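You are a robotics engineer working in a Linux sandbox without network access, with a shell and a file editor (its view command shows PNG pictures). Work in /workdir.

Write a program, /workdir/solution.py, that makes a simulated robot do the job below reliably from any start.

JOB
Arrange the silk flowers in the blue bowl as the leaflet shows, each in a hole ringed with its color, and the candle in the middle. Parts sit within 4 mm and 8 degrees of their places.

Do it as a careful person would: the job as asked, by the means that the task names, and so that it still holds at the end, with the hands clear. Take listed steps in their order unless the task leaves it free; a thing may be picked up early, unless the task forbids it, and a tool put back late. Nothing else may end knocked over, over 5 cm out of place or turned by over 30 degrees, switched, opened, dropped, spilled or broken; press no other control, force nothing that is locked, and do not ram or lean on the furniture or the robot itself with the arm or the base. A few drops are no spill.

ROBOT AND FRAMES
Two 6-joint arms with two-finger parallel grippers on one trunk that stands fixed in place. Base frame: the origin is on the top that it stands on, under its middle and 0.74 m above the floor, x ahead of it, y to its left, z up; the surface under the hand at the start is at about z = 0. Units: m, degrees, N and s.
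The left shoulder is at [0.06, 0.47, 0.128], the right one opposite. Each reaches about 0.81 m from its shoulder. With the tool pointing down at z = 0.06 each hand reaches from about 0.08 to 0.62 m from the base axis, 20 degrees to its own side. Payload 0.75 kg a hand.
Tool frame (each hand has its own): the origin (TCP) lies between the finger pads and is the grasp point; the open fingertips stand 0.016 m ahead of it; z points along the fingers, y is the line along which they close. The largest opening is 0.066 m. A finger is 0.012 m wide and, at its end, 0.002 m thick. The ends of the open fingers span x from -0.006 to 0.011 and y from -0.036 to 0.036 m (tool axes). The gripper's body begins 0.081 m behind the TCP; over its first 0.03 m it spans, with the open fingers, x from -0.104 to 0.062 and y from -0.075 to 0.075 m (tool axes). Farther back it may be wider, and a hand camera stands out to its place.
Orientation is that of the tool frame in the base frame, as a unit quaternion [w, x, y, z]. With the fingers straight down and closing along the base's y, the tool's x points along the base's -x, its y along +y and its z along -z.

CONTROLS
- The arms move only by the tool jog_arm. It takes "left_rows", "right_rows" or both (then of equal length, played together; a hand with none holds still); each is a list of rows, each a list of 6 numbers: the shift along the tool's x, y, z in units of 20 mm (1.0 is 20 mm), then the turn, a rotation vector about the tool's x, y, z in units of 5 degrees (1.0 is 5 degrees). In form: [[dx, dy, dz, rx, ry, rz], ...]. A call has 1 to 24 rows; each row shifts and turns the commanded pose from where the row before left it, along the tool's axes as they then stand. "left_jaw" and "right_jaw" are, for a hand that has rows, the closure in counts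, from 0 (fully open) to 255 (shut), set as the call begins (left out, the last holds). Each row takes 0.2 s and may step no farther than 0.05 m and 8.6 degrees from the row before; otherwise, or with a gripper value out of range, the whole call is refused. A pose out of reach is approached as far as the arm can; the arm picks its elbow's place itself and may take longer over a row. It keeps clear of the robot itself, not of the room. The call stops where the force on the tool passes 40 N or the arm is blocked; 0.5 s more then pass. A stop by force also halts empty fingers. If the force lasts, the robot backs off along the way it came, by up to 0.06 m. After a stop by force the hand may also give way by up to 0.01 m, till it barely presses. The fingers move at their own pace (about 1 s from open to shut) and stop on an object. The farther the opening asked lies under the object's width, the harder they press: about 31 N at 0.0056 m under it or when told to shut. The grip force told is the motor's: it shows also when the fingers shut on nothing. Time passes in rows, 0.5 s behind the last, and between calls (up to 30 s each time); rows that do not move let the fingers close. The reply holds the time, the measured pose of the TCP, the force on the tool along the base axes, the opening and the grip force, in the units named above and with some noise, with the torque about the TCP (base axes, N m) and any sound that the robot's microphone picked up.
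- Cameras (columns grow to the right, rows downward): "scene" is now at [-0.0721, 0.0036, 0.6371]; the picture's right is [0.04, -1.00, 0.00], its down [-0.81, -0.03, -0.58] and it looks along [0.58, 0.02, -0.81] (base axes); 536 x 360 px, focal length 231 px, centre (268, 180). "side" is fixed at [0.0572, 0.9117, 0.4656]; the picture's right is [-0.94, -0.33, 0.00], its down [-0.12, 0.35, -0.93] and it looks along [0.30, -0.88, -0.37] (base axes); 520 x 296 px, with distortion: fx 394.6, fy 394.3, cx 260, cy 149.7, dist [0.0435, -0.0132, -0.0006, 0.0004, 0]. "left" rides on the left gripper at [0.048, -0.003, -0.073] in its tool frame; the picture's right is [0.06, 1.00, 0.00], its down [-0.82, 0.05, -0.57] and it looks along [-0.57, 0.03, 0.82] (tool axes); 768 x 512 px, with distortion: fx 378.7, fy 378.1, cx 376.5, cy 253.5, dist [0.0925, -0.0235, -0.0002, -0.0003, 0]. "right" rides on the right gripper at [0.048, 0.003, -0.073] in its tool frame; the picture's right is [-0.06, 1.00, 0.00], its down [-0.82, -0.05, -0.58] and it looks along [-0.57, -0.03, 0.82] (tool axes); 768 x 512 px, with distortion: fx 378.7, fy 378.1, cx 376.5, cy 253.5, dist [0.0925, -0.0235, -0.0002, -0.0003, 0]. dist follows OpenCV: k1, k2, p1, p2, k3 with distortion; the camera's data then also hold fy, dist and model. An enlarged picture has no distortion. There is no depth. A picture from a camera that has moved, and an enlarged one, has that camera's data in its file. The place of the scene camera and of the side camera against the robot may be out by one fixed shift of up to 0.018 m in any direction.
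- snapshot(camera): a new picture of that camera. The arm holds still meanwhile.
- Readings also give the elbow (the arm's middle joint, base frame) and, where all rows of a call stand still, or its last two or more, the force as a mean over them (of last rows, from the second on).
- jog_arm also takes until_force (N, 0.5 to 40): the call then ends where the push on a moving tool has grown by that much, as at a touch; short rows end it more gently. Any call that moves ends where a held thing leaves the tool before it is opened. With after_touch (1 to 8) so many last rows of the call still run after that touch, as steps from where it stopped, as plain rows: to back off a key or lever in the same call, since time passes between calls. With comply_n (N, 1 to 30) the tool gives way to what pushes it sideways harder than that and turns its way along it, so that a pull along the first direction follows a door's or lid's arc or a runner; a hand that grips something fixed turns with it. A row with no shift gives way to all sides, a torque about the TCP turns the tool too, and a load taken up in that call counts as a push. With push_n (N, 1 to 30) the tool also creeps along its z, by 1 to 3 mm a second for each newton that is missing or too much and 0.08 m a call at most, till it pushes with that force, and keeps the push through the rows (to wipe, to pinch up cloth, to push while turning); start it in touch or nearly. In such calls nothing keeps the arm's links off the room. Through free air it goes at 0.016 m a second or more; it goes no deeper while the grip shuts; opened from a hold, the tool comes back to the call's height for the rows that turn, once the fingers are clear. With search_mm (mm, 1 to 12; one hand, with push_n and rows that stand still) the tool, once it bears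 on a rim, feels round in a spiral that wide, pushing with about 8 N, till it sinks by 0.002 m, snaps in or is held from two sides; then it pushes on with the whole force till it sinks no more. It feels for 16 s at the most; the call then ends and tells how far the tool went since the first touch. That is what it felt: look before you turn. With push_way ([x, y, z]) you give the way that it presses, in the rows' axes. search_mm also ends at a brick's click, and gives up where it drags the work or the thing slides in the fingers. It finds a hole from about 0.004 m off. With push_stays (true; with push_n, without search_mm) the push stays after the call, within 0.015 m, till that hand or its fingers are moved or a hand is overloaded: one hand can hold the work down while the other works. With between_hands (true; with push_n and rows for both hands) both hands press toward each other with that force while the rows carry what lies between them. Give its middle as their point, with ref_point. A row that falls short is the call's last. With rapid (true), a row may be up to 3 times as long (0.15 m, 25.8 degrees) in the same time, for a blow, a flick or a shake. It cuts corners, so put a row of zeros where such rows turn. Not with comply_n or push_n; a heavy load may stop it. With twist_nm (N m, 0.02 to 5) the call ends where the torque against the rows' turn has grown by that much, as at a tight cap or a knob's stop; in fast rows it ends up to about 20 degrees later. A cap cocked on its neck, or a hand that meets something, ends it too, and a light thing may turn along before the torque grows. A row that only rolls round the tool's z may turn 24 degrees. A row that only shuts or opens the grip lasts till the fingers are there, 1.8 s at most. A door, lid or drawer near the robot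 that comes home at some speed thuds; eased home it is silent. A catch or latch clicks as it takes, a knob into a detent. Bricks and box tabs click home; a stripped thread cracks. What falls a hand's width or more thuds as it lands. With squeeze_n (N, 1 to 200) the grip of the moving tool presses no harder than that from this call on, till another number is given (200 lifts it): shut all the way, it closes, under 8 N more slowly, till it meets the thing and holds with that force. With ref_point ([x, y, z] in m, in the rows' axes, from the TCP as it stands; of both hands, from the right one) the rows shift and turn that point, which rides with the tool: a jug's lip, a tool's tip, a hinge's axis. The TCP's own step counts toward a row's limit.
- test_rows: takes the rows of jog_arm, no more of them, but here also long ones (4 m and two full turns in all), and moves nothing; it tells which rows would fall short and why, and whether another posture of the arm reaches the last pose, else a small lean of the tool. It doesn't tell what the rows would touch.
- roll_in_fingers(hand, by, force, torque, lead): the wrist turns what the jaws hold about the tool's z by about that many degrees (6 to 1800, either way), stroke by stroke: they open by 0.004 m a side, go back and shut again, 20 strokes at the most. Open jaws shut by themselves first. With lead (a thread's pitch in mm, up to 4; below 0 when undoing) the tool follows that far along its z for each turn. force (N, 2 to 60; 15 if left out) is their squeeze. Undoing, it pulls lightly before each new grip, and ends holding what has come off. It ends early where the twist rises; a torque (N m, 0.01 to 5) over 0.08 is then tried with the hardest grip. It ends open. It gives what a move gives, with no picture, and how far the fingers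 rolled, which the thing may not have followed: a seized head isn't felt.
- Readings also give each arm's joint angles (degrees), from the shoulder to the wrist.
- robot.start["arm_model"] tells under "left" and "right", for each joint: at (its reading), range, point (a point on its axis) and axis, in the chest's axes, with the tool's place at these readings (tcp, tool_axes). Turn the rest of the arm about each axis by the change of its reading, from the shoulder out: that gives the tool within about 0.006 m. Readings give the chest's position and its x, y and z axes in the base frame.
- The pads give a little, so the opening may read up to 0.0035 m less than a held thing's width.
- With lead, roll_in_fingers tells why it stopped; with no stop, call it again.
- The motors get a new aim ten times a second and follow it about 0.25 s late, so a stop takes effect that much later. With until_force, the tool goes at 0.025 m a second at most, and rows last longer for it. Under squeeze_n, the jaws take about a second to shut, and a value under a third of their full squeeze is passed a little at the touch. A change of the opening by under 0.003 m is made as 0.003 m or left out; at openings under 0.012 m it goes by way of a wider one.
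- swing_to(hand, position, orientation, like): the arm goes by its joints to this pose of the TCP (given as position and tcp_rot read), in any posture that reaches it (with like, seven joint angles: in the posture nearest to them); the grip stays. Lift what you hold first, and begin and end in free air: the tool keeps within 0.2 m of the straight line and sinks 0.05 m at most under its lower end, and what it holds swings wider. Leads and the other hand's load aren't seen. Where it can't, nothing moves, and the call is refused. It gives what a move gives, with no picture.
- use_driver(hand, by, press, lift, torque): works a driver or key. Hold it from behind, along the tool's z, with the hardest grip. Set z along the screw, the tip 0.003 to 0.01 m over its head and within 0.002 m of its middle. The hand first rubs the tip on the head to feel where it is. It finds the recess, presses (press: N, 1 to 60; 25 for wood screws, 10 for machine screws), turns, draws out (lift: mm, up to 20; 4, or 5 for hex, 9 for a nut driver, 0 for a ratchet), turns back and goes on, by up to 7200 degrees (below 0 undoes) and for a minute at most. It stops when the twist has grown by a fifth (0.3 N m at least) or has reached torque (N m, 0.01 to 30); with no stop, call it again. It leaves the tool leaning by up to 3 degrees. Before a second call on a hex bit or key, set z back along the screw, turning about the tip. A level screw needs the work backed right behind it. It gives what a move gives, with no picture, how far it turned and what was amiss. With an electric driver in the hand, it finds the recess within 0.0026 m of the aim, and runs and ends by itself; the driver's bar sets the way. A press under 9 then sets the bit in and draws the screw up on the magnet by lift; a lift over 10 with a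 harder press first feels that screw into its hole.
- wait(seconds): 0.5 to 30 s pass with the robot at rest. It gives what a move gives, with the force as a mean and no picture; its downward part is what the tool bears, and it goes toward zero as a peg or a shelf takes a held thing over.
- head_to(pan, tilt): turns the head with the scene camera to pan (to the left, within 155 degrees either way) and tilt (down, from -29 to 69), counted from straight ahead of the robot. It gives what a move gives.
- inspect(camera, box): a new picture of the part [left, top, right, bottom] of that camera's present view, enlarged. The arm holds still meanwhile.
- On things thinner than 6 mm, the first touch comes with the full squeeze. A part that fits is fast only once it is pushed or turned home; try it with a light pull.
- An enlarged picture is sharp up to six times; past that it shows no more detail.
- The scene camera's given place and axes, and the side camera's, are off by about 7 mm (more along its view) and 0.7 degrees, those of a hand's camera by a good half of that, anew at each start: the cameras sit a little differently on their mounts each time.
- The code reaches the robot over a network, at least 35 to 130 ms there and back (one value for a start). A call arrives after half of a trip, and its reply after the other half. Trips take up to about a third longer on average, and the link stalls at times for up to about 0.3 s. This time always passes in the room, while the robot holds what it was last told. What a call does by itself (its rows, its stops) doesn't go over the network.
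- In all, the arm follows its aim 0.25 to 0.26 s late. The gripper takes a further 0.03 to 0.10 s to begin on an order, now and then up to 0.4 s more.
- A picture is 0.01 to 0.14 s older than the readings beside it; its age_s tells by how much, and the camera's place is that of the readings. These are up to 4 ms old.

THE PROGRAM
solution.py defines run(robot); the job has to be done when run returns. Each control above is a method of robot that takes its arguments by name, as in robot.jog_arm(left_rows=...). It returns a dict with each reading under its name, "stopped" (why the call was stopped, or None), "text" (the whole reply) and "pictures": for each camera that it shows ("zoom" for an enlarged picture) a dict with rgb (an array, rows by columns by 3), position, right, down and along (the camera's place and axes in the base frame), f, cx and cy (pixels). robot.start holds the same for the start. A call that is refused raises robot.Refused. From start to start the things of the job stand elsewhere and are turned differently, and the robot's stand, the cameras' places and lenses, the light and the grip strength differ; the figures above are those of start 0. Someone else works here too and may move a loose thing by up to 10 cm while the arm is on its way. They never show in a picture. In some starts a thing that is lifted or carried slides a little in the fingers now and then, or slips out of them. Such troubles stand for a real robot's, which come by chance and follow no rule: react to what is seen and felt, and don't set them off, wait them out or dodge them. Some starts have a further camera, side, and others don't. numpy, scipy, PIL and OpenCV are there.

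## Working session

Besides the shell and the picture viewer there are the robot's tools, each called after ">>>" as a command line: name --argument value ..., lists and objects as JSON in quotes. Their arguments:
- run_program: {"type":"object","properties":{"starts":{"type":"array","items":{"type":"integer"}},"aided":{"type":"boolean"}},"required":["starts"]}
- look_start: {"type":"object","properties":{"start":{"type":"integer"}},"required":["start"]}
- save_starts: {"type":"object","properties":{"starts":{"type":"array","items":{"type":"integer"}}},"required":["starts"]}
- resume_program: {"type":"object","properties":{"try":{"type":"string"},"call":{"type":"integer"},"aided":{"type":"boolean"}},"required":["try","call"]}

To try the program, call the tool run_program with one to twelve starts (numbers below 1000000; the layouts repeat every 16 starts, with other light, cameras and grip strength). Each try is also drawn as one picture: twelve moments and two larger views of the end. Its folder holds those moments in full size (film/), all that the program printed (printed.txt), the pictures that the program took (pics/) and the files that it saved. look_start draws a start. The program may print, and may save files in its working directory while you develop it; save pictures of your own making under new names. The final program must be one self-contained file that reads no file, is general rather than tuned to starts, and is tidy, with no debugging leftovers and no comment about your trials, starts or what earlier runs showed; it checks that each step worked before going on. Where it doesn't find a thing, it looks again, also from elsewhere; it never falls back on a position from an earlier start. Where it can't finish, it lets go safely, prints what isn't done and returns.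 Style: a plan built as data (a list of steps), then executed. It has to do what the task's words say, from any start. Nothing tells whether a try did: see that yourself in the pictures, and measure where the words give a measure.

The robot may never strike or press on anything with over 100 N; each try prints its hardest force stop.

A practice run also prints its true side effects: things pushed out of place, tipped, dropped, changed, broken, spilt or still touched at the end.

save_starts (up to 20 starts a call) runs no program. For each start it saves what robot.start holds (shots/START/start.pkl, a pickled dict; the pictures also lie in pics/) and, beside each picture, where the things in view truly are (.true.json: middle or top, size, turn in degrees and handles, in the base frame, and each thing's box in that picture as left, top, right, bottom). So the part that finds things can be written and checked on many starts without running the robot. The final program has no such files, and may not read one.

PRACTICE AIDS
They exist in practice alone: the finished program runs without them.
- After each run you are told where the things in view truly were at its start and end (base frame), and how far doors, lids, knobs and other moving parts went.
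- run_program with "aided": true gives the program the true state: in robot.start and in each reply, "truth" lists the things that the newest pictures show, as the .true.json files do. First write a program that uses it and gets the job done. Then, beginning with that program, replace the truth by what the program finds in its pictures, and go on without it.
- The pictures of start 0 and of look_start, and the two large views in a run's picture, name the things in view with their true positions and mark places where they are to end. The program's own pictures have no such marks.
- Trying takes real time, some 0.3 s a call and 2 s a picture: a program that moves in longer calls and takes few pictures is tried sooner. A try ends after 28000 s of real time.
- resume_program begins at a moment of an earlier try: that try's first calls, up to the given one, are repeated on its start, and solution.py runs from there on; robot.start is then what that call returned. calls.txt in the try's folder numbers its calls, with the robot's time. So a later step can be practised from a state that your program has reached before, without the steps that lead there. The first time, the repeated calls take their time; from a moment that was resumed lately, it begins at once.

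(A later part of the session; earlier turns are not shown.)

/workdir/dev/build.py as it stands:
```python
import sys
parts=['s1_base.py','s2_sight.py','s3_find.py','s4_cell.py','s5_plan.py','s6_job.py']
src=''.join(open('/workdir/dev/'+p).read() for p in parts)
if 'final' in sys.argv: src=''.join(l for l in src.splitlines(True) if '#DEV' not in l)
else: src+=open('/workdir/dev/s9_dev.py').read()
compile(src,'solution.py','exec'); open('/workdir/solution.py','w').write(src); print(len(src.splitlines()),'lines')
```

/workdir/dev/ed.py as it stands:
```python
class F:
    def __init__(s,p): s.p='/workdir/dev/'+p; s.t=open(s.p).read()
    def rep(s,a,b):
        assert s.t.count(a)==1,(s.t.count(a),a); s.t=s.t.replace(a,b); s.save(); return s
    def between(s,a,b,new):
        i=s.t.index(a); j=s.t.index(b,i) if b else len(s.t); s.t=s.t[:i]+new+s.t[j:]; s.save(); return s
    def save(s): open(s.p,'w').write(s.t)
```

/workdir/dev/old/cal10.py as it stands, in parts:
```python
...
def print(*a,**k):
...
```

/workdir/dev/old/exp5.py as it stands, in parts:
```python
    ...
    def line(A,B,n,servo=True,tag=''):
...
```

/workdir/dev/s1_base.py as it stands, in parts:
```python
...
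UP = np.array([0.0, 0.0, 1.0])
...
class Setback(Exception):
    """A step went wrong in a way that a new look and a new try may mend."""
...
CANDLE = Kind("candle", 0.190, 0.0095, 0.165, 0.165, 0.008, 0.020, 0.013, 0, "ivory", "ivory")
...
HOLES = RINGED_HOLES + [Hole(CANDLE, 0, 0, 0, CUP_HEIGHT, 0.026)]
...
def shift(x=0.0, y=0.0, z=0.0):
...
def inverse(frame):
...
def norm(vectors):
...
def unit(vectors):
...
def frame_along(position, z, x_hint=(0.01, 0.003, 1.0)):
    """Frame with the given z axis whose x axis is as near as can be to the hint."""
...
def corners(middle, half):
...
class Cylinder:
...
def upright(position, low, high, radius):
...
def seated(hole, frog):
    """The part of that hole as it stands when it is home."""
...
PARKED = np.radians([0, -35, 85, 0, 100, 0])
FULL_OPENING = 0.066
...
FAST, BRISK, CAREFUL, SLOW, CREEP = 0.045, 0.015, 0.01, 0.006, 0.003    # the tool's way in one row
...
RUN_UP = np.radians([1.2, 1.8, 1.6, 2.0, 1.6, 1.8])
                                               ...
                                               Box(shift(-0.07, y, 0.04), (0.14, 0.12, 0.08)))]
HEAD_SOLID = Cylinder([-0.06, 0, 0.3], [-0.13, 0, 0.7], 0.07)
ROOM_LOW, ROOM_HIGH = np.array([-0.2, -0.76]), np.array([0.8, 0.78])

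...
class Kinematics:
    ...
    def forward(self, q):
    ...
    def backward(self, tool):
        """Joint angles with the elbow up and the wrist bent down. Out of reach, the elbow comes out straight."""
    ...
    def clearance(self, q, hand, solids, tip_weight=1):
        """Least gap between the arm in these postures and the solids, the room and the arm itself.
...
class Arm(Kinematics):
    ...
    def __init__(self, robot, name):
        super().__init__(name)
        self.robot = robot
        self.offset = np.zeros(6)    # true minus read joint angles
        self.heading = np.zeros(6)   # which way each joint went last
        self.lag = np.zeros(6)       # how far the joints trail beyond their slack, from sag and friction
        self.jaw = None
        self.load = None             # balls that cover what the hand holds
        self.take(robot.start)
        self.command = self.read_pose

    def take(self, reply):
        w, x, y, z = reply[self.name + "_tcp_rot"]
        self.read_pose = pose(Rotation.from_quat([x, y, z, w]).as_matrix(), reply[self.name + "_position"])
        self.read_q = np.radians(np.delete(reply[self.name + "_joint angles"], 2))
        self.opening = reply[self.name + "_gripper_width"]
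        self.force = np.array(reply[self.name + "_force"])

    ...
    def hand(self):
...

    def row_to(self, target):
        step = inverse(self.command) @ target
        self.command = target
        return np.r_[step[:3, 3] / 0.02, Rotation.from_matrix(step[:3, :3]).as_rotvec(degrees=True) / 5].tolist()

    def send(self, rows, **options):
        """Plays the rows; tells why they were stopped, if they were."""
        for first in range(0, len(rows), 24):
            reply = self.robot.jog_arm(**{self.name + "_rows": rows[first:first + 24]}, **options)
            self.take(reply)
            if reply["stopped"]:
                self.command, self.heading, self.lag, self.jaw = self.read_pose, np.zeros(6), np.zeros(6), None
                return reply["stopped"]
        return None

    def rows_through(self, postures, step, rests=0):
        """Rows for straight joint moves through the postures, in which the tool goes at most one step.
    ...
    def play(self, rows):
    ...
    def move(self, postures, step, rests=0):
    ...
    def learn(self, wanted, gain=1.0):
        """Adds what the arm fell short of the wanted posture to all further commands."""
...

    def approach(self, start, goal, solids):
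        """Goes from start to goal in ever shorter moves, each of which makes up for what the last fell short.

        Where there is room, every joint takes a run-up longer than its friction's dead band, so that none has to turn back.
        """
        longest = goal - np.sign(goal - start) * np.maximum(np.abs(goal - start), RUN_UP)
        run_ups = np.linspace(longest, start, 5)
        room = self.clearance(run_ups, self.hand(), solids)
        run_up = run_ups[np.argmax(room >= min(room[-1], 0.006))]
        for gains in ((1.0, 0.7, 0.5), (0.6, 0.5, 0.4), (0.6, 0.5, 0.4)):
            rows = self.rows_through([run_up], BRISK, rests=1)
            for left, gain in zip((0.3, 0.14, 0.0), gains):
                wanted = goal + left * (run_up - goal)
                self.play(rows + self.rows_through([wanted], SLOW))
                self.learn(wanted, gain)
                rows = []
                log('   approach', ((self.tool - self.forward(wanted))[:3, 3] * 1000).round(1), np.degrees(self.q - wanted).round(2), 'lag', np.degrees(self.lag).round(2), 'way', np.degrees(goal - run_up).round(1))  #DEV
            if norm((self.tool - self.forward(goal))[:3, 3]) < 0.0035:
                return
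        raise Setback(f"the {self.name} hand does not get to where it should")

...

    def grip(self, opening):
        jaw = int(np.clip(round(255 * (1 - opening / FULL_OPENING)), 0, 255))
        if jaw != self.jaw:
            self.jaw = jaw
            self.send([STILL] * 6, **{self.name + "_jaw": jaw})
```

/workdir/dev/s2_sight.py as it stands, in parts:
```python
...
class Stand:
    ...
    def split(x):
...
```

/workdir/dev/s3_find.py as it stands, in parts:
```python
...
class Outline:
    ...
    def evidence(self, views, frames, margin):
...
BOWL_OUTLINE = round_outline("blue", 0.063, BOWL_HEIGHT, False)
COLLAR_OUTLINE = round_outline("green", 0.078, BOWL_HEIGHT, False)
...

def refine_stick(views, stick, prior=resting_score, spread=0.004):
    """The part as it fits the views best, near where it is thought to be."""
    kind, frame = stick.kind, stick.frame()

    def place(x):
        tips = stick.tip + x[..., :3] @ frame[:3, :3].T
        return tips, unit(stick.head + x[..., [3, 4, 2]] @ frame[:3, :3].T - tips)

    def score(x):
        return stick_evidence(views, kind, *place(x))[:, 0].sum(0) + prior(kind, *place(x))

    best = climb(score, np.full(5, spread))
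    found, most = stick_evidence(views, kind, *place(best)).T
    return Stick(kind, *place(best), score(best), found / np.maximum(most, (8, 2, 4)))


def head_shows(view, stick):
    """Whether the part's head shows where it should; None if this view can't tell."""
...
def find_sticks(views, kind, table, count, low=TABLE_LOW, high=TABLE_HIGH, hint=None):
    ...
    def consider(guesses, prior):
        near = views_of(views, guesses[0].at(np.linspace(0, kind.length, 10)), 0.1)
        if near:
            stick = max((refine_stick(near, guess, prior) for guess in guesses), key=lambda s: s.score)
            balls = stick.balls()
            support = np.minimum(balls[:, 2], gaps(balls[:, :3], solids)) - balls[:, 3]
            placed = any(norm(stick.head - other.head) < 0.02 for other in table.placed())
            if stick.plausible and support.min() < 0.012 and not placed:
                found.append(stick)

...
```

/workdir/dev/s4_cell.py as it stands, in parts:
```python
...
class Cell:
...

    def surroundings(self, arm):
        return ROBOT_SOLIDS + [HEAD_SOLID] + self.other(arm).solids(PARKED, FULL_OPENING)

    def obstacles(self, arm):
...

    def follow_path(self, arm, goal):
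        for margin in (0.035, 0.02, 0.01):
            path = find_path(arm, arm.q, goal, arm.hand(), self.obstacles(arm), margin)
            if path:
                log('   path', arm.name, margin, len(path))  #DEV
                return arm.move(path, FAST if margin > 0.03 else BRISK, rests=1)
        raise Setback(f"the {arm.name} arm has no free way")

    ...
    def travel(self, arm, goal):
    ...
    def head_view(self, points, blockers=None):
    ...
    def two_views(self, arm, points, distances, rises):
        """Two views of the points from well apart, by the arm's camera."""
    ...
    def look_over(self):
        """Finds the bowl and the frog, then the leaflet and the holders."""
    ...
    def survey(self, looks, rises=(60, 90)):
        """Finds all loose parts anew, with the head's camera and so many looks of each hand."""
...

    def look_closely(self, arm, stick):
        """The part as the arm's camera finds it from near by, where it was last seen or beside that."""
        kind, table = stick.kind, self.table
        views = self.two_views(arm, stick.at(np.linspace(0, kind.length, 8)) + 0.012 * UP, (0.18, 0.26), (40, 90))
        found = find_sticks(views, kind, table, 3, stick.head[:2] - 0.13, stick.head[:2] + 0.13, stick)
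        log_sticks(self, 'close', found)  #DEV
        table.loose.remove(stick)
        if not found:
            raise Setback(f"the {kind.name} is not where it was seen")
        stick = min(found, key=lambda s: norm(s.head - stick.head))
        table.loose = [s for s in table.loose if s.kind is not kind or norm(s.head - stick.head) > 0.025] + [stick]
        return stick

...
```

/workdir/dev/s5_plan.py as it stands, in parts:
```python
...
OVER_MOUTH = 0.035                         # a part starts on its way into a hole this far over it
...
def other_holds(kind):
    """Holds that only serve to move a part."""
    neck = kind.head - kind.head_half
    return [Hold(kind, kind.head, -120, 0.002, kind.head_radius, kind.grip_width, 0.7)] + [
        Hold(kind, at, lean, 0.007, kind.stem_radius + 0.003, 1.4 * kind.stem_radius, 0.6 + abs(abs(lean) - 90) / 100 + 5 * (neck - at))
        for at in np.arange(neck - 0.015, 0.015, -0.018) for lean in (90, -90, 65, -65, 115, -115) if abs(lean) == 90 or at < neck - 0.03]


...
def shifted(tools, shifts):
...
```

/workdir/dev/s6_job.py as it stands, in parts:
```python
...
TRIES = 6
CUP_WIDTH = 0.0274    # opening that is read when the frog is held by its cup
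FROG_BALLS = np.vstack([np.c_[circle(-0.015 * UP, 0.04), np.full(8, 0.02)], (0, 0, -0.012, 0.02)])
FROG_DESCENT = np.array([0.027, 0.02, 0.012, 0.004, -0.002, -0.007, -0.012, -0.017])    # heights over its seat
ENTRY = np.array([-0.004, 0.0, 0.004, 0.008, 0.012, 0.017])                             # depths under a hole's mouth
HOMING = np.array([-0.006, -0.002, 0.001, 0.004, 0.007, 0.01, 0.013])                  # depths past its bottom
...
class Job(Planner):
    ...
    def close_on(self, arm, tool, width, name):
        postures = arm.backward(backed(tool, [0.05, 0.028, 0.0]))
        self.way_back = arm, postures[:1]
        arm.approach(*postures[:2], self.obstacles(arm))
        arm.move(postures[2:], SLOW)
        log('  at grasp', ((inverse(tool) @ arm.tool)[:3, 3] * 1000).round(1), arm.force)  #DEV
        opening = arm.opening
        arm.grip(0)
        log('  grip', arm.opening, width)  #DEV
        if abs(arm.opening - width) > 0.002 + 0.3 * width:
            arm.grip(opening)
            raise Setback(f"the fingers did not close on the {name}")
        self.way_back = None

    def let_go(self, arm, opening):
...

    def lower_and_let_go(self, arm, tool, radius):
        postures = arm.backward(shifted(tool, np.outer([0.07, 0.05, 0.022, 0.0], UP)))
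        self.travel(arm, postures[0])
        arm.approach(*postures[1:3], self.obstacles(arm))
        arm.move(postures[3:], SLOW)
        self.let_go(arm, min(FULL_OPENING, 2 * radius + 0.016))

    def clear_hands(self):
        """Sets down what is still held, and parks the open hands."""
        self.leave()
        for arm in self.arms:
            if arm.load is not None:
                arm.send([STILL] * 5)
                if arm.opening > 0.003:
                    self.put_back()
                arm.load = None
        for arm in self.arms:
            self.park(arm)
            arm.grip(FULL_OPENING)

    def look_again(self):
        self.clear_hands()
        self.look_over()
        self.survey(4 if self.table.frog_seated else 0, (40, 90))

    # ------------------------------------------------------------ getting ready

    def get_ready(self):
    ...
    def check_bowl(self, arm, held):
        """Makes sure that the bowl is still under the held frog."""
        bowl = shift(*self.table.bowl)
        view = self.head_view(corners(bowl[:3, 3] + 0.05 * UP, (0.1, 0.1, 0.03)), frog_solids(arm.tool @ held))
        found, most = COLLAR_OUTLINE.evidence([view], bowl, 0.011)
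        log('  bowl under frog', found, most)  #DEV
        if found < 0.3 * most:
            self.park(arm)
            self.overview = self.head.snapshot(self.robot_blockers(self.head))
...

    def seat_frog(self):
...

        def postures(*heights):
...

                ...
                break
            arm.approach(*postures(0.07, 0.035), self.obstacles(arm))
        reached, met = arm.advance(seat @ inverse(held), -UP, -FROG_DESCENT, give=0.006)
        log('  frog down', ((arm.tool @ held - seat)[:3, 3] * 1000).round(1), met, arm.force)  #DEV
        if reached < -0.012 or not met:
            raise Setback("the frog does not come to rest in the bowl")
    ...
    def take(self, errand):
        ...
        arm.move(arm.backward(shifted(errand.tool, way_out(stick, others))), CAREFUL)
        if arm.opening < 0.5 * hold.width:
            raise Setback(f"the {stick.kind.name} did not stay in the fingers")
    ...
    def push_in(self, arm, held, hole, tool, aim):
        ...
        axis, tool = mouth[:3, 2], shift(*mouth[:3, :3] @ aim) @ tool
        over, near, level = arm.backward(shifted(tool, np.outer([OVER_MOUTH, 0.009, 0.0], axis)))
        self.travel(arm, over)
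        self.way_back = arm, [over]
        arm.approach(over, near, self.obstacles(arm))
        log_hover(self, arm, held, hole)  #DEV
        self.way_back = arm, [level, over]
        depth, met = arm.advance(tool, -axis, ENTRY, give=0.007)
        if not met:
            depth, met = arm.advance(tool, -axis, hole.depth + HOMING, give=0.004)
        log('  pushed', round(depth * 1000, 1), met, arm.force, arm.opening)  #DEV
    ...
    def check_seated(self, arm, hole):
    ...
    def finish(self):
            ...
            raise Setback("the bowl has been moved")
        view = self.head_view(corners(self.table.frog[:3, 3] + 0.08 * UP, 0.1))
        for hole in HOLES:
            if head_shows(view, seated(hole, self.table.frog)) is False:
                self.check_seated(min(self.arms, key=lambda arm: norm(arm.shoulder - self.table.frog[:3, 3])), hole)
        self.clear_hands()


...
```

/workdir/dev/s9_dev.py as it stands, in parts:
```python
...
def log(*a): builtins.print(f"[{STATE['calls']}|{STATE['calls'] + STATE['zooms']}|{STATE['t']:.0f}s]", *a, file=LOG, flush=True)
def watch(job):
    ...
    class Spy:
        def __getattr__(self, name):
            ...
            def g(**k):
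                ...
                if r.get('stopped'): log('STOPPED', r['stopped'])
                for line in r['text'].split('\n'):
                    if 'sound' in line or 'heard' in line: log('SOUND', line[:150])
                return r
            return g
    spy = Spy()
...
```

```bash
cd /workdir/dev; cat > /tmp/adv.py <<'E'
import re,glob,numpy as np
for r in sorted(glob.glob('/workdir/runs/017_*')):
    cur=[]
    for l in open(r+'/dev.txt'):
        if ' advance ' in l:
            v=[float(x) for x in re.findall(r'-?\d+\.?\d*',l.split('advance')[1])]; cur.append(v)
        if 'frog down' in l: cur=[]
        if ' pushed ' in l:
            c=np.array(cur); cur=[]
            print(r[-2:],'lat',np.hypot(c[1:4,1],c[1:4,2]).round(1).max() if len(c)>1 else '', ' '.join(f'{-a[3]:.0f}/{a[6]:.0f}' for a in c), '=>',l.split('pushed')[1].split()[0])
E
python /tmp/adv.py
```

```text
34 lat 0.7 1/1 0/1 -0/0 0/-0 -0/-0 0/0 -1/-0 3/-0 4/1 6/4 => 25.5
34 lat 0.8 0/1 1/-1 1/1 0/0 -1/1 1/1 3/1 1/2 4/2 => 24.8
34 lat 1.4 0/-0 0/-2 0/-2 2/-2 3/-1 2/0 2/-1 1/1 3/1 6/3 => 25.9
34 lat 0.6 1/2 0/1 1/1 1/0 -1/2 -0/1 1/1 -1/2 2/4 -0/3 1/3 2/3 2/3 6/10 15/12 => 2.0
34 lat 1.7 -2/4 0/4 2/4 3/6 4/7 6/8 8/11 => 13.7
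34 lat 4.3 1/3 1/3 2/5 11/12 => -2.7
34 lat 1.6 -1/1 3/3 6/6 10/9 => -1.6
34 lat 3.3 5/7 13/15 => -12.7
34 lat 1.5 2/1 3/1 2/2 0/2 1/0 0/1 1/2 2/6 5/6 => 24.2
34 lat 0.9 1/2 0/1 1/2 -2/2 0/2 0/2 -0/1 1/3 4/5 => 24.9
37 lat 1.5 0/0 -0/0 0/-0 1/2 1/1 1/0 0/1 -1/2 1/2 4/6 => 27.8
37 lat 1.2 0/2 -0/-0 -1/1 1/1 -1/1 1/1 -0/0 -0/2 2/4 4/8 => 27.8
37 lat 0.6 -1/-0 -1/1 1/-0 3/-0 2/-1 -0/0 2/0 2/1 3/3 5/4 => 26.6
37 lat 2.8 0/0 -0/2 2/2 3/4 0/1 -0/1 1/2 1/1 2/3 5/5 => 27.5
37 lat 1.7 -1/0 2/0 3/1 -0/0 -0/0 -1/1 2/2 3/2 3/4 6/5 => 26.3
37 lat 0.9 1/1 -0/2 -0/1 0/2 -0/0 0/1 -1/2 1/0 3/3 6/7 => 26.1
37 lat 1.1 0/0 0/1 0/1 -2/0 0/2 0/2 -1/2 1/2 4/5 => 25.0
37 lat 4.1 -0/-1 -0/0 4/-1 4/-1 4/0 8/-0 => 8.9
37 lat 2.1 6/-1 7/1 => -7.4
37 lat 1.9 4/0 4/1 1/0 5/0 5/0 8/1 => 9.1
37 lat 1.3 2/0 2/-0 3/0 4/-1 3/1 9/0 => 8.3
37 lat 1.7 -1/-0 0/0 -1/2 -4/1 -4/1 -1/1 0/0 3/1 2/2 5/3 => 26.6
37 lat 1.2 -1/1 -1/-0 2/1 2/1 1/1 -0/1 -1/0 2/3 5/6 => 24.2
37 lat 1.3 2/1 -1/-1 3/1 2/1 3/-0 1/1 0/1 0/1 2/5 5/6 => 25.1
44 lat 1.1 -0/0 -1/1 0/1 -1/-0 1/1 1/1 1/1 1/1 2/4 5/6 => 26.8
44 lat 0.5 0/1 -1/1 -0/1 -1/2 0/0 0/1 0/0 0/2 3/6 6/11 => 26.3
44 lat 1.0 0/1 -1/1 -0/0 1/0 1/1 -0/1 1/1 0/1 3/6 6/9 => 25.7
44 lat 1.1 1/1 -0/1 -0/1 -0/1 0/1 0/1 -0/1 1/3 4/9 7/15 => 25.1
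44 lat 0.9 0/1 0/1 0/-0 1/0 0/-0 -1/-0 0/1 2/1 5/2 => 24.5
44 lat 0.9 0/1 0/1 1/1 0/1 1/0 0/1 -1/2 1/3 4/6 7/7 => 25.4
44 lat 0.6 1/1 1/1 -0/2 1/1 -0/2 0/2 0/1 3/7 6/11 => 23.5
44 lat 1.8 2/2 1/0 1/1 -0/1 1/1 -1/2 0/0 3/4 6/8 => 22.9
44 lat 0.9 3/0 0/-0 -0/1 -1/2 0/1 1/1 1/-0 3/2 6/5 => 23.0
44 lat 0.6 0/0 0/1 -0/1 1/0 3/1 2/1 2/-2 5/2 => 19.0
45 lat 1.3 1/1 1/0 0/2 0/1 -0/1 0/1 0/1 -0/1 3/5 6/7 => 26.4
45 lat 0.5 -1/1 1/3 1/1 1/1 1/1 -1/1 -1/0 -0/1 3/1 6/2 => 26.4
45 lat 1.2 0/2 -0/2 3/2 -1/2 -1/1 1/1 1/1 1/3 4/4 => 24.8
45 lat 3.4 1/1 1/1 -2/1 -2/1 -2/1 -1/2 -0/1 1/2 4/5 => 24.9
45 lat 1.2 1/1 1/1 1/1 0/1 -1/1 -0/1 0/1 -0/1 2/5 5/8 => 27.4
46 lat 0.6 -0/1 -1/1 -1/0 0/2 1/1 -1/1 0/1 0/1 3/6 5/10 => 26.5
46 lat 0.8 1/1 2/1 0/2 3/0 2/1 -0/1 0/1 0/0 3/6 6/8 => 26.0
46 lat 0.7 3/1 4/1 2/2 1/0 -0/2 -0/1 0/2 1/1 4/3 6/5 => 25.5
46 lat 0.4 0/1 1/3 1/1 -1/2 -1/0 1/2 0/1 1/4 4/5 => 24.8
46 lat 0.8 -0/2 -1/1 -1/2 3/3 7/5 -2/2 -1/3 -0/1 1/2 4/4 => 28.0
46 lat 0.8 -1/1 -0/1 1/1 0/1 -1/1 0/1 -0/0 0/2 3/6 5/9 => 26.7
46 lat 0.8 -1/1 1/1 1/1 4/0 1/1 -1/2 -1/1 2/2 5/1 => 24.2
46 lat 1.3 3/0 3/0 2/1 4/1 3/0 2/0 2/-0 2/1 4/3 => 24.7
46 lat 1.0 0/2 -0/1 1/0 0/2 1/1 -0/1 -1/1 3/5 6/6 => 23.2
46 lat 1.4 -2/1 -3/1 0/1 -2/1 0/1 -1/-0 -1/0 2/1 2/2 5/4 => 25.0
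```

```bash
cd /workdir/dev; python - <<'E'
from ed import F
b=F('s1_base.py')
b.rep('''HEAD_SOLID = Cylinder([-0.06, 0, 0.3], [-0.13, 0, 0.7], 0.07)
''','''KEEP_OUT = [Cylinder([-0.06, 0, 0.3], [-0.13, 0, 0.7], 0.07)] + [upright((0.06, y), 0, 0.095, 0.112) for y in (-0.47, 0.47)]
''')
b.rep('''        self.load = None             # balls that cover what the hand holds
        self.take(robot.start)
        self.command = self.read_pose
''','''        self.load = None             # balls that cover what the hand holds
        self.astray = True           # the pose that the robot aims at is only roughly known
        self.take(robot.start)
        self.command = self.read_pose
''')
b.rep('''        self.read_q = np.radians(np.delete(reply[self.name + "_joint angles"], 2))
''','''        self.joints = list(reply[self.name + "_joint angles"])
''')
b.rep('''    def row_to(self, target):
''','''    def take_bearings(self):
        """Commands the present pose outright, so that the rows that follow start from a known one."""
        here = self.read_pose
        x, y, z, w = Rotation.from_matrix(here[:3, :3]).as_quat().tolist()
        with suppress(self.robot.Refused):
            self.take(self.robot.swing_to(hand=self.name, position=here[:3, 3].tolist(), orientation=[w, x, y, z], like=self.joints))
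            self.command, self.heading, self.lag, self.astray = here, np.zeros(6), np.zeros(6), False
            log('   bearings', self.name, ((self.read_pose - here)[:3, 3] * 1000).round(1))  #DEV

    def row_to(self, target):
''')
b.rep('''            self.take(reply)
            if reply["stopped"]:
''','''            self.take(reply)
            self.astray |= "out of reach" in reply["text"]
            if reply["stopped"]:
''')
b.between('    def approach(self','    def grip(self','''    def approach(self, start, goal, onward, solids):
        """Goes from start to goal in ever shorter moves, each of which makes up for what the last fell short.

        Where there is room, every joint takes a run-up longer than its friction's dead band, the way that it has to go onward.
        """
        longest = goal - np.sign(onward - goal) * np.maximum(np.abs(goal - start), RUN_UP)
        run_ups = np.linspace(longest, start, 5)
        room = self.clearance(run_ups, self.hand(), solids)
        run_up, borne = run_ups[np.argmax(room >= min(room[-1], 0.006))], self.force[2]
        for gains in ((1.0, 0.7, 0.5), (0.6, 0.5, 0.4), (0.6, 0.5, 0.4)):
            rows = self.rows_through([run_up], BRISK, rests=1)
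            for left, gain in zip((0.3, 0.14, 0.0), gains):
                wanted = goal + left * (run_up - goal)
                self.play(rows + self.rows_through([wanted], SLOW))
                if self.force[2] - borne > 12:
                    raise Setback(f"something is in the way of the {self.name} hand")
                self.learn(wanted, gain)
                rows = []
                log('   approach', ((self.tool - self.forward(wanted))[:3, 3] * 1000).round(1), np.degrees(self.q - wanted).round(2), 'lag', np.degrees(self.lag).round(2), 'way', np.degrees(goal - run_up).round(1), self.force[2] - borne)  #DEV
            if norm((self.tool - self.forward(goal))[:3, 3]) < 0.0035:
                return
        raise Setback(f"the {self.name} hand does not get to where it should")

    def advance(self, tool, way, distances, firmness):
        """Shifts the tool from that pose down along the way, by each distance in turn, and steers against drift.

        It has met something where it hardly gets on, and the millimetres that it trails by and the newtons
        that bear it up add up to the firmness. Tells how far it got, and whether it met something.
        """
        def reached():
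            return (self.tool - tool)[:3, 3] @ way

        borne = self.force[2]
        for distance in distances:
            before, wanted = reached(), self.backward(shift(*way * distance) @ tool)
            self.move([wanted], CREEP)
            log('   advance', round(distance * 1000), (((self.tool - tool)[:3, 3] - way * distance) @ frame_along(way, way)[:3, :3] * 1000).round(1), self.force, np.degrees(self.q - wanted).round(1), round(self.force[2] - borne, 1))  #DEV
            trail, push = distance - reached(), self.force[2] - borne
            if (trail > reached() - before or push > 10) and 1000 * trail + push > firmness:
                return reached(), True
            self.learn(wanted, 0.5 if push < 3 else 0.0)
        return reached(), False

''')
c=F('s4_cell.py')
c.rep("ROBOT_SOLIDS + [HEAD_SOLID] + self.other","ROBOT_SOLIDS + KEEP_OUT + self.other")
c.rep('''    def follow_path(self, arm, goal):
''','''    def follow_path(self, arm, goal):
        if arm.astray:
            arm.take_bearings()
''')
c.rep('''        stick = min(found, key=lambda s: norm(s.head - stick.head))
''','''        stick = grounded(min(found, key=lambda s: norm(s.head - stick.head)))
''')
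c.rep('''    def look_closely(self''','''    def review_holes(self):
        """Brings the list of filled holes up to date."""
        table = self.table
        heads = np.array([seated(hole, table.frog).head for hole in HOLES])
        views = [self.head_view(corners(heads.mean(0), 0.09))] + self.two_views(self.nearest_arm(), heads, (0.26, 0.36), (25, 55))
        for hole in HOLES:
            verdicts = [head_shows(view, seated(hole, table.frog)) for view in views]
            log('  review', hole.kind.name, hole.bearing, verdicts, hole in table.filled)  #DEV
            if hole not in table.filled and verdicts.count(True) >= 2 and False not in verdicts:
                table.filled.append(hole)
            elif hole in table.filled and verdicts.count(False) > verdicts.count(True) + 1:
                table.filled.remove(hole)

    def look_closely(self''')
c.rep('''    def surroundings(self, arm):
''','''    def nearest_arm(self):
        return min(self.arms, key=lambda arm: norm(arm.shoulder - self.table.frog[:3, 3]))

    def surroundings(self, arm):
''')
f=F('s3_find.py')
f.rep('''def refine_stick(views''','''def grounded(stick):
    """The part with the ends that seem to hover just over the table brought most of the way down."""
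    kind, ends = stick.kind, np.array([stick.tip, stick.head])
    over = ends[:, 2] - kind.stem_radius - (0, kind.head * np.sin(np.radians(kind.lying_slope)) - 0.001)
    if over[1] > 0.013:
        return stick
    ends[:, 2] -= 0.75 * over * (over > 0) * (over < 0.013)
    axis = unit(ends[1] - ends[0])
    return replace(stick, tip=ends[1] - axis * kind.head, axis=axis)


def refine_stick(views''')
f.rep('''            if stick.plausible and support.min() < 0.012 and not placed:
''','''            stem_hidden = prior is standing_score and kind is not CANDLE and stick.fit[2] > 0.7
            if (stick.plausible or stem_hidden) and support.min() < 0.012 and not placed:
''')
p=F('s5_plan.py')
p.rep("kind.stem_radius + 0.003, 1.4 * kind.stem_radius,","kind.stem_radius + 0.003, 1.85 * kind.stem_radius,")
j=F('s6_job.py')
j.rep('''CUP_WIDTH = 0.0274    # opening that is read when the frog is held by its cup
''','''CUP_WIDTH = 0.0274    # opening that is read when the frog is held by its cup
EMPTY = 0.002         # fingers that are shut further than this hold nothing
''')
j.rep('''FROG_DESCENT = np.array([0.027, 0.02, 0.012, 0.004, -0.002, -0.007, -0.012, -0.017])    # heights over its seat
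''','''DESCENT = np.array([0.03, 0.024, 0.018, 0.011, 0.004, -0.002, -0.007, -0.012, -0.017])    # heights over a resting place
''')
j.rep('''        arm.approach(*postures[:2], self.obstacles(arm))
        arm.move(postures[2:], SLOW)
''','''        arm.approach(*postures, self.obstacles(arm))
        arm.move(postures[2:], SLOW)
''')
j.rep("> 0.002 + 0.3 * width:","> 0.003 + 0.25 * width:")
j.between('    def lower_and_let_go','    def clear_hands','''    def lower_and_let_go(self, arm, tool, radius):
        self.travel(arm, arm.backward(shift(z=0.11) @ tool))
        arm.advance(tool, -UP, -np.r_[0.09, 0.07, 0.055, 0.04, DESCENT[:-2]], firmness=12)
        self.let_go(arm, min(FULL_OPENING, 2 * radius + 0.016))

''')
j.rep("if arm.opening > 0.003:","if arm.opening > EMPTY:")
j.rep('''        self.look_over()
        self.survey(4 if self.table.frog_seated else 0, (40, 90))
''','''        self.look_over()
        if self.table.frog_seated:
            self.review_holes()
        self.survey(4 if self.table.frog_seated else 0, (40, 90))
''')
j.rep('''            arm.grip(FULL_OPENING)
            arm.move([PARKED], FAST)
''','''            arm.grip(FULL_OPENING)
            arm.take_bearings()
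            arm.move([PARKED], FAST)
''')
j.rep("found, most = COLLAR_OUTLINE.evidence([view], bowl, 0.011)","found, most = BOWL_OUTLINE.evidence([view], bowl, 0.009)")
j.rep('''            arm.approach(*postures(0.07, 0.035), self.obstacles(arm))
        reached, met = arm.advance(seat @ inverse(held), -UP, -FROG_DESCENT, give=0.006)
''','''            arm.approach(*postures(0.07, 0.036, 0.012), self.obstacles(arm))
        reached, met = arm.advance(seat @ inverse(held), -UP, -DESCENT, firmness=16)
''')
j.rep("if reached < -0.012 or not met:","if reached < -0.007 or not met:")
j.rep("if arm.opening < 0.5 * hold.width:","if arm.opening < EMPTY:")
j.rep('''        over, near, level = arm.backward(shifted(tool, np.outer([OVER_MOUTH, 0.009, 0.0], axis)))
''','''        over, near, level, inside = arm.backward(shifted(tool, np.outer([OVER_MOUTH, 0.009, 0.0, -0.01], axis)))
''')
j.rep("arm.approach(over, near, self.obstacles(arm))","arm.approach(over, near, inside, self.obstacles(arm))")
j.rep("ENTRY, give=0.007)","ENTRY, firmness=12)")
j.rep("hole.depth + HOMING, give=0.004)","hole.depth + HOMING, firmness=6.5)")
j.rep('''        view = self.head_view(corners(self.table.frog[:3, 3] + 0.08 * UP, 0.1))
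        for hole in HOLES:
            if head_shows(view, seated(hole, self.table.frog)) is False:
                self.check_seated(min(self.arms, key=lambda arm: norm(arm.shoulder - self.table.frog[:3, 3])), hole)
        self.clear_hands()
''','''        self.review_holes()
        self.clear_hands()
        if len(self.table.filled) < len(HOLES):
            raise Setback("a part has come out of its hole")
''')
d=F('s9_dev.py')
d.rep('''                for line in r['text'].split('\\n'):
''','''                for line in r['text'].split('\\n'):
                    if 'out of reach' in line: log('SHORT', line[:200])
''')
E
python build.py; python lint.py; cat tplan.py
```

```text
2072 lines
undefined {}
unused ['time', 'pickle', '_', 'run', '__getattr__']
odd attrs set()
long [1637, 1685, 2065]
exec(open('/workdir/dev/load.py').read())
for s in map(int,sys.argv[1:]):
    D=pickle.load(open(f'../data/col{s}.pkl','rb')); job=Job(robot_of(s)); job.table=tb=table_of(D); t0=time.time()
    tb.loose=[Stick([k for k in KINDS if k.name==n][0],t,a) for n,t,a in pickle.load(open(f'../data/sticks{s}.pkl','rb'))]
    arm,g,turn=job.plan_frog(); tb.frog=pose(rot_z(turn),[*tb.bowl,0.077]); line=f'{s} frog {arm.name[0]} {np.degrees(np.arccos(-g[2,2])):.0f} turn {np.degrees(turn):.0f} ({time.time()-t0:.0f}s)'
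    for k in KINDS:
        line+=' | '
        for _ in range(7):
            st=[x for x in tb.loose if x.kind is k]
            if not st: break
            try:
                e=job.plan_errand(st,0); tb.loose.remove(e.stick); line+=f' {e.arm.name[0]}{e.hold.lean}'+('s' if e.hold.at<k.head else 'a' if e.hold.ahead else '')
                if e.hole: line+=f'/{job.plan_put(e.arm,e.hold.held(),e.hold.radius,e.hole).score:.1f}'; tb.filled.append(e.hole)
                else: line+='>'; tb.loose.append(e.hold.held().moved(job.plan_lay_down(e.arm,e.hold.held(),e.hold.radius)))
            except Setback as x: line+=f' !!{x} {[x.head.round(2).tolist() for x in st]}'; break
    print(line,f'{time.time()-t0:.0f}s',flush=True)
```

```bash
cd /workdir/dev; (python tplan.py 0 1 2 3 4 5 6 7 > /tmp/p1.txt 2>&1 &  python tplan.py 8 9 10 11 12 13 14 15 > /tmp/p2.txt 2>&1; wait); cat /tmp/p1.txt /tmp/p2.txt
```

```text
0 frog l 0 turn 105 (2s) |  l-45/4.0 l90/4.0 l-90s> l45/4.0 |  l60/4.0 r60/4.0 r60a/3.8 |  l-45/4.0 r75/4.0 r-120a> l45/4.0 |  l45/4.0 9s
1 frog l 0 turn 15 (2s) |  l45/4.0 l45/4.0 r60/4.0 |  r45/4.0 l-45/4.0 l-60/4.0 |  r60/4.0 r-75a/4.0 l-75/4.0 |  l45/4.0 8s
2 frog l 0 turn 15 (2s) |  l45/4.0 l45/4.0 r-90/4.0 |  r-60/4.0 r-60/3.9 r90s> l45/4.0 |  r45a/4.0 r60a/4.0 r-120a> r45/4.0 |  l45/4.0 10s
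3 frog l 0 turn 30 (2s) |  r45/4.0 l45/4.0 l60/4.0 |  r60/4.0 r60a/4.0 r90> l45/4.0 |  r45/4.0 r75/4.0 l75/4.0 |  l45/4.0 9s
4 frog l 0 turn 15 (2s) |  l45/4.0 l75/4.0 r75/4.0 |  r-60/4.0 r45a/4.0 l75a/3.5 |  r75/4.0 l-75a/4.0 r75/4.0 |  l45/4.0 7s
5 frog l 0 turn 0 (2s) |  r45/4.0 l90s> l45/4.0 |  l75/4.0 r60a/4.0 r75a/3.9 |  r60/4.0 r-75/4.0 l45a/4.0 |  l45/4.0 7s
6 frog l 0 turn 75 (2s) |  l90/4.0 r-75/4.0 l30/4.0 |  r45/3.6 r45a/4.0 r45a/4.0 |  r45/4.0 r90a/3.7 l-75/4.0 |  l45/4.0 7s
7 frog l 0 turn 15 (2s) |  l45/4.0 r-60/4.0 l60/4.0 |  r45/4.0 r45/4.0 l30/4.0 |  r45/4.0 r60/4.0 r45> l45/4.0 |  l45/4.0 8s
8 frog l 0 turn 0 (2s) |  l45/4.0 l45/4.0 r45/4.0 |  r45/3.6 l60/4.0 r-60/4.0 |  l60/4.0 r75a/4.0 l-90/3.1 |  l45/4.0 8s
9 frog l 0 turn 90 (2s) |  l75/4.0 r75/4.0 l30a/4.0 |  r-45/4.0 r75a/3.9 r-90s> l45/4.0 |  r60a/4.0 l-115s> l45/4.0 |  l45/4.0 8s
10 frog l 15 turn 0 (2s) |  l45/4.0 r60/4.0 l75/4.0 |  r60/4.0 r45a/4.0 l45a/4.0 |  r60/4.0 r60/4.0 l-30/4.0 |  l45/4.0 7s
11 frog l 0 turn 15 (2s) |  l45/4.0 l60/4.0 l75a/4.0 |  r45/4.0 l60/4.0 r45a/4.0 |  r60/4.0 r60/4.0 r-90s> l60/4.0 |  l45/4.0 8s
12 frog l 15 turn 165 (2s) |  l60/4.0 r-60/4.0 l45/4.0 |  r45/4.0 r30/4.0 r-75/3.6 |  r45/4.0 r60/4.0 r-90s> r45/4.0 |  l45/4.0 8s
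13 frog l 0 turn 105 (2s) |  l45/4.0 l45/4.0 r60/4.0 |  l45/4.0 l45/4.0 r-90s> r45/4.0 |  r60/4.0 r-75a/4.0 r-65s> l75/4.0 |  l45/4.0 10s
14 frog l 0 turn 105 (2s) |  l45/4.0 l45/4.0 r75a/4.0 |  r60/4.0 r90> r45/4.0 l-90s> l45/4.0 |  r60/4.0 l60/4.0 r75a/4.0 |  l45/4.0 10s
15 frog l 0 turn 0 (2s) |  r75/4.0 l60/4.0 l45/4.0 |  l-45/4.0 l60a/4.0 r60a/4.0 |  r60/4.0 r75/3.8 r75> l45/4.0 |  l45/4.0 8s
```

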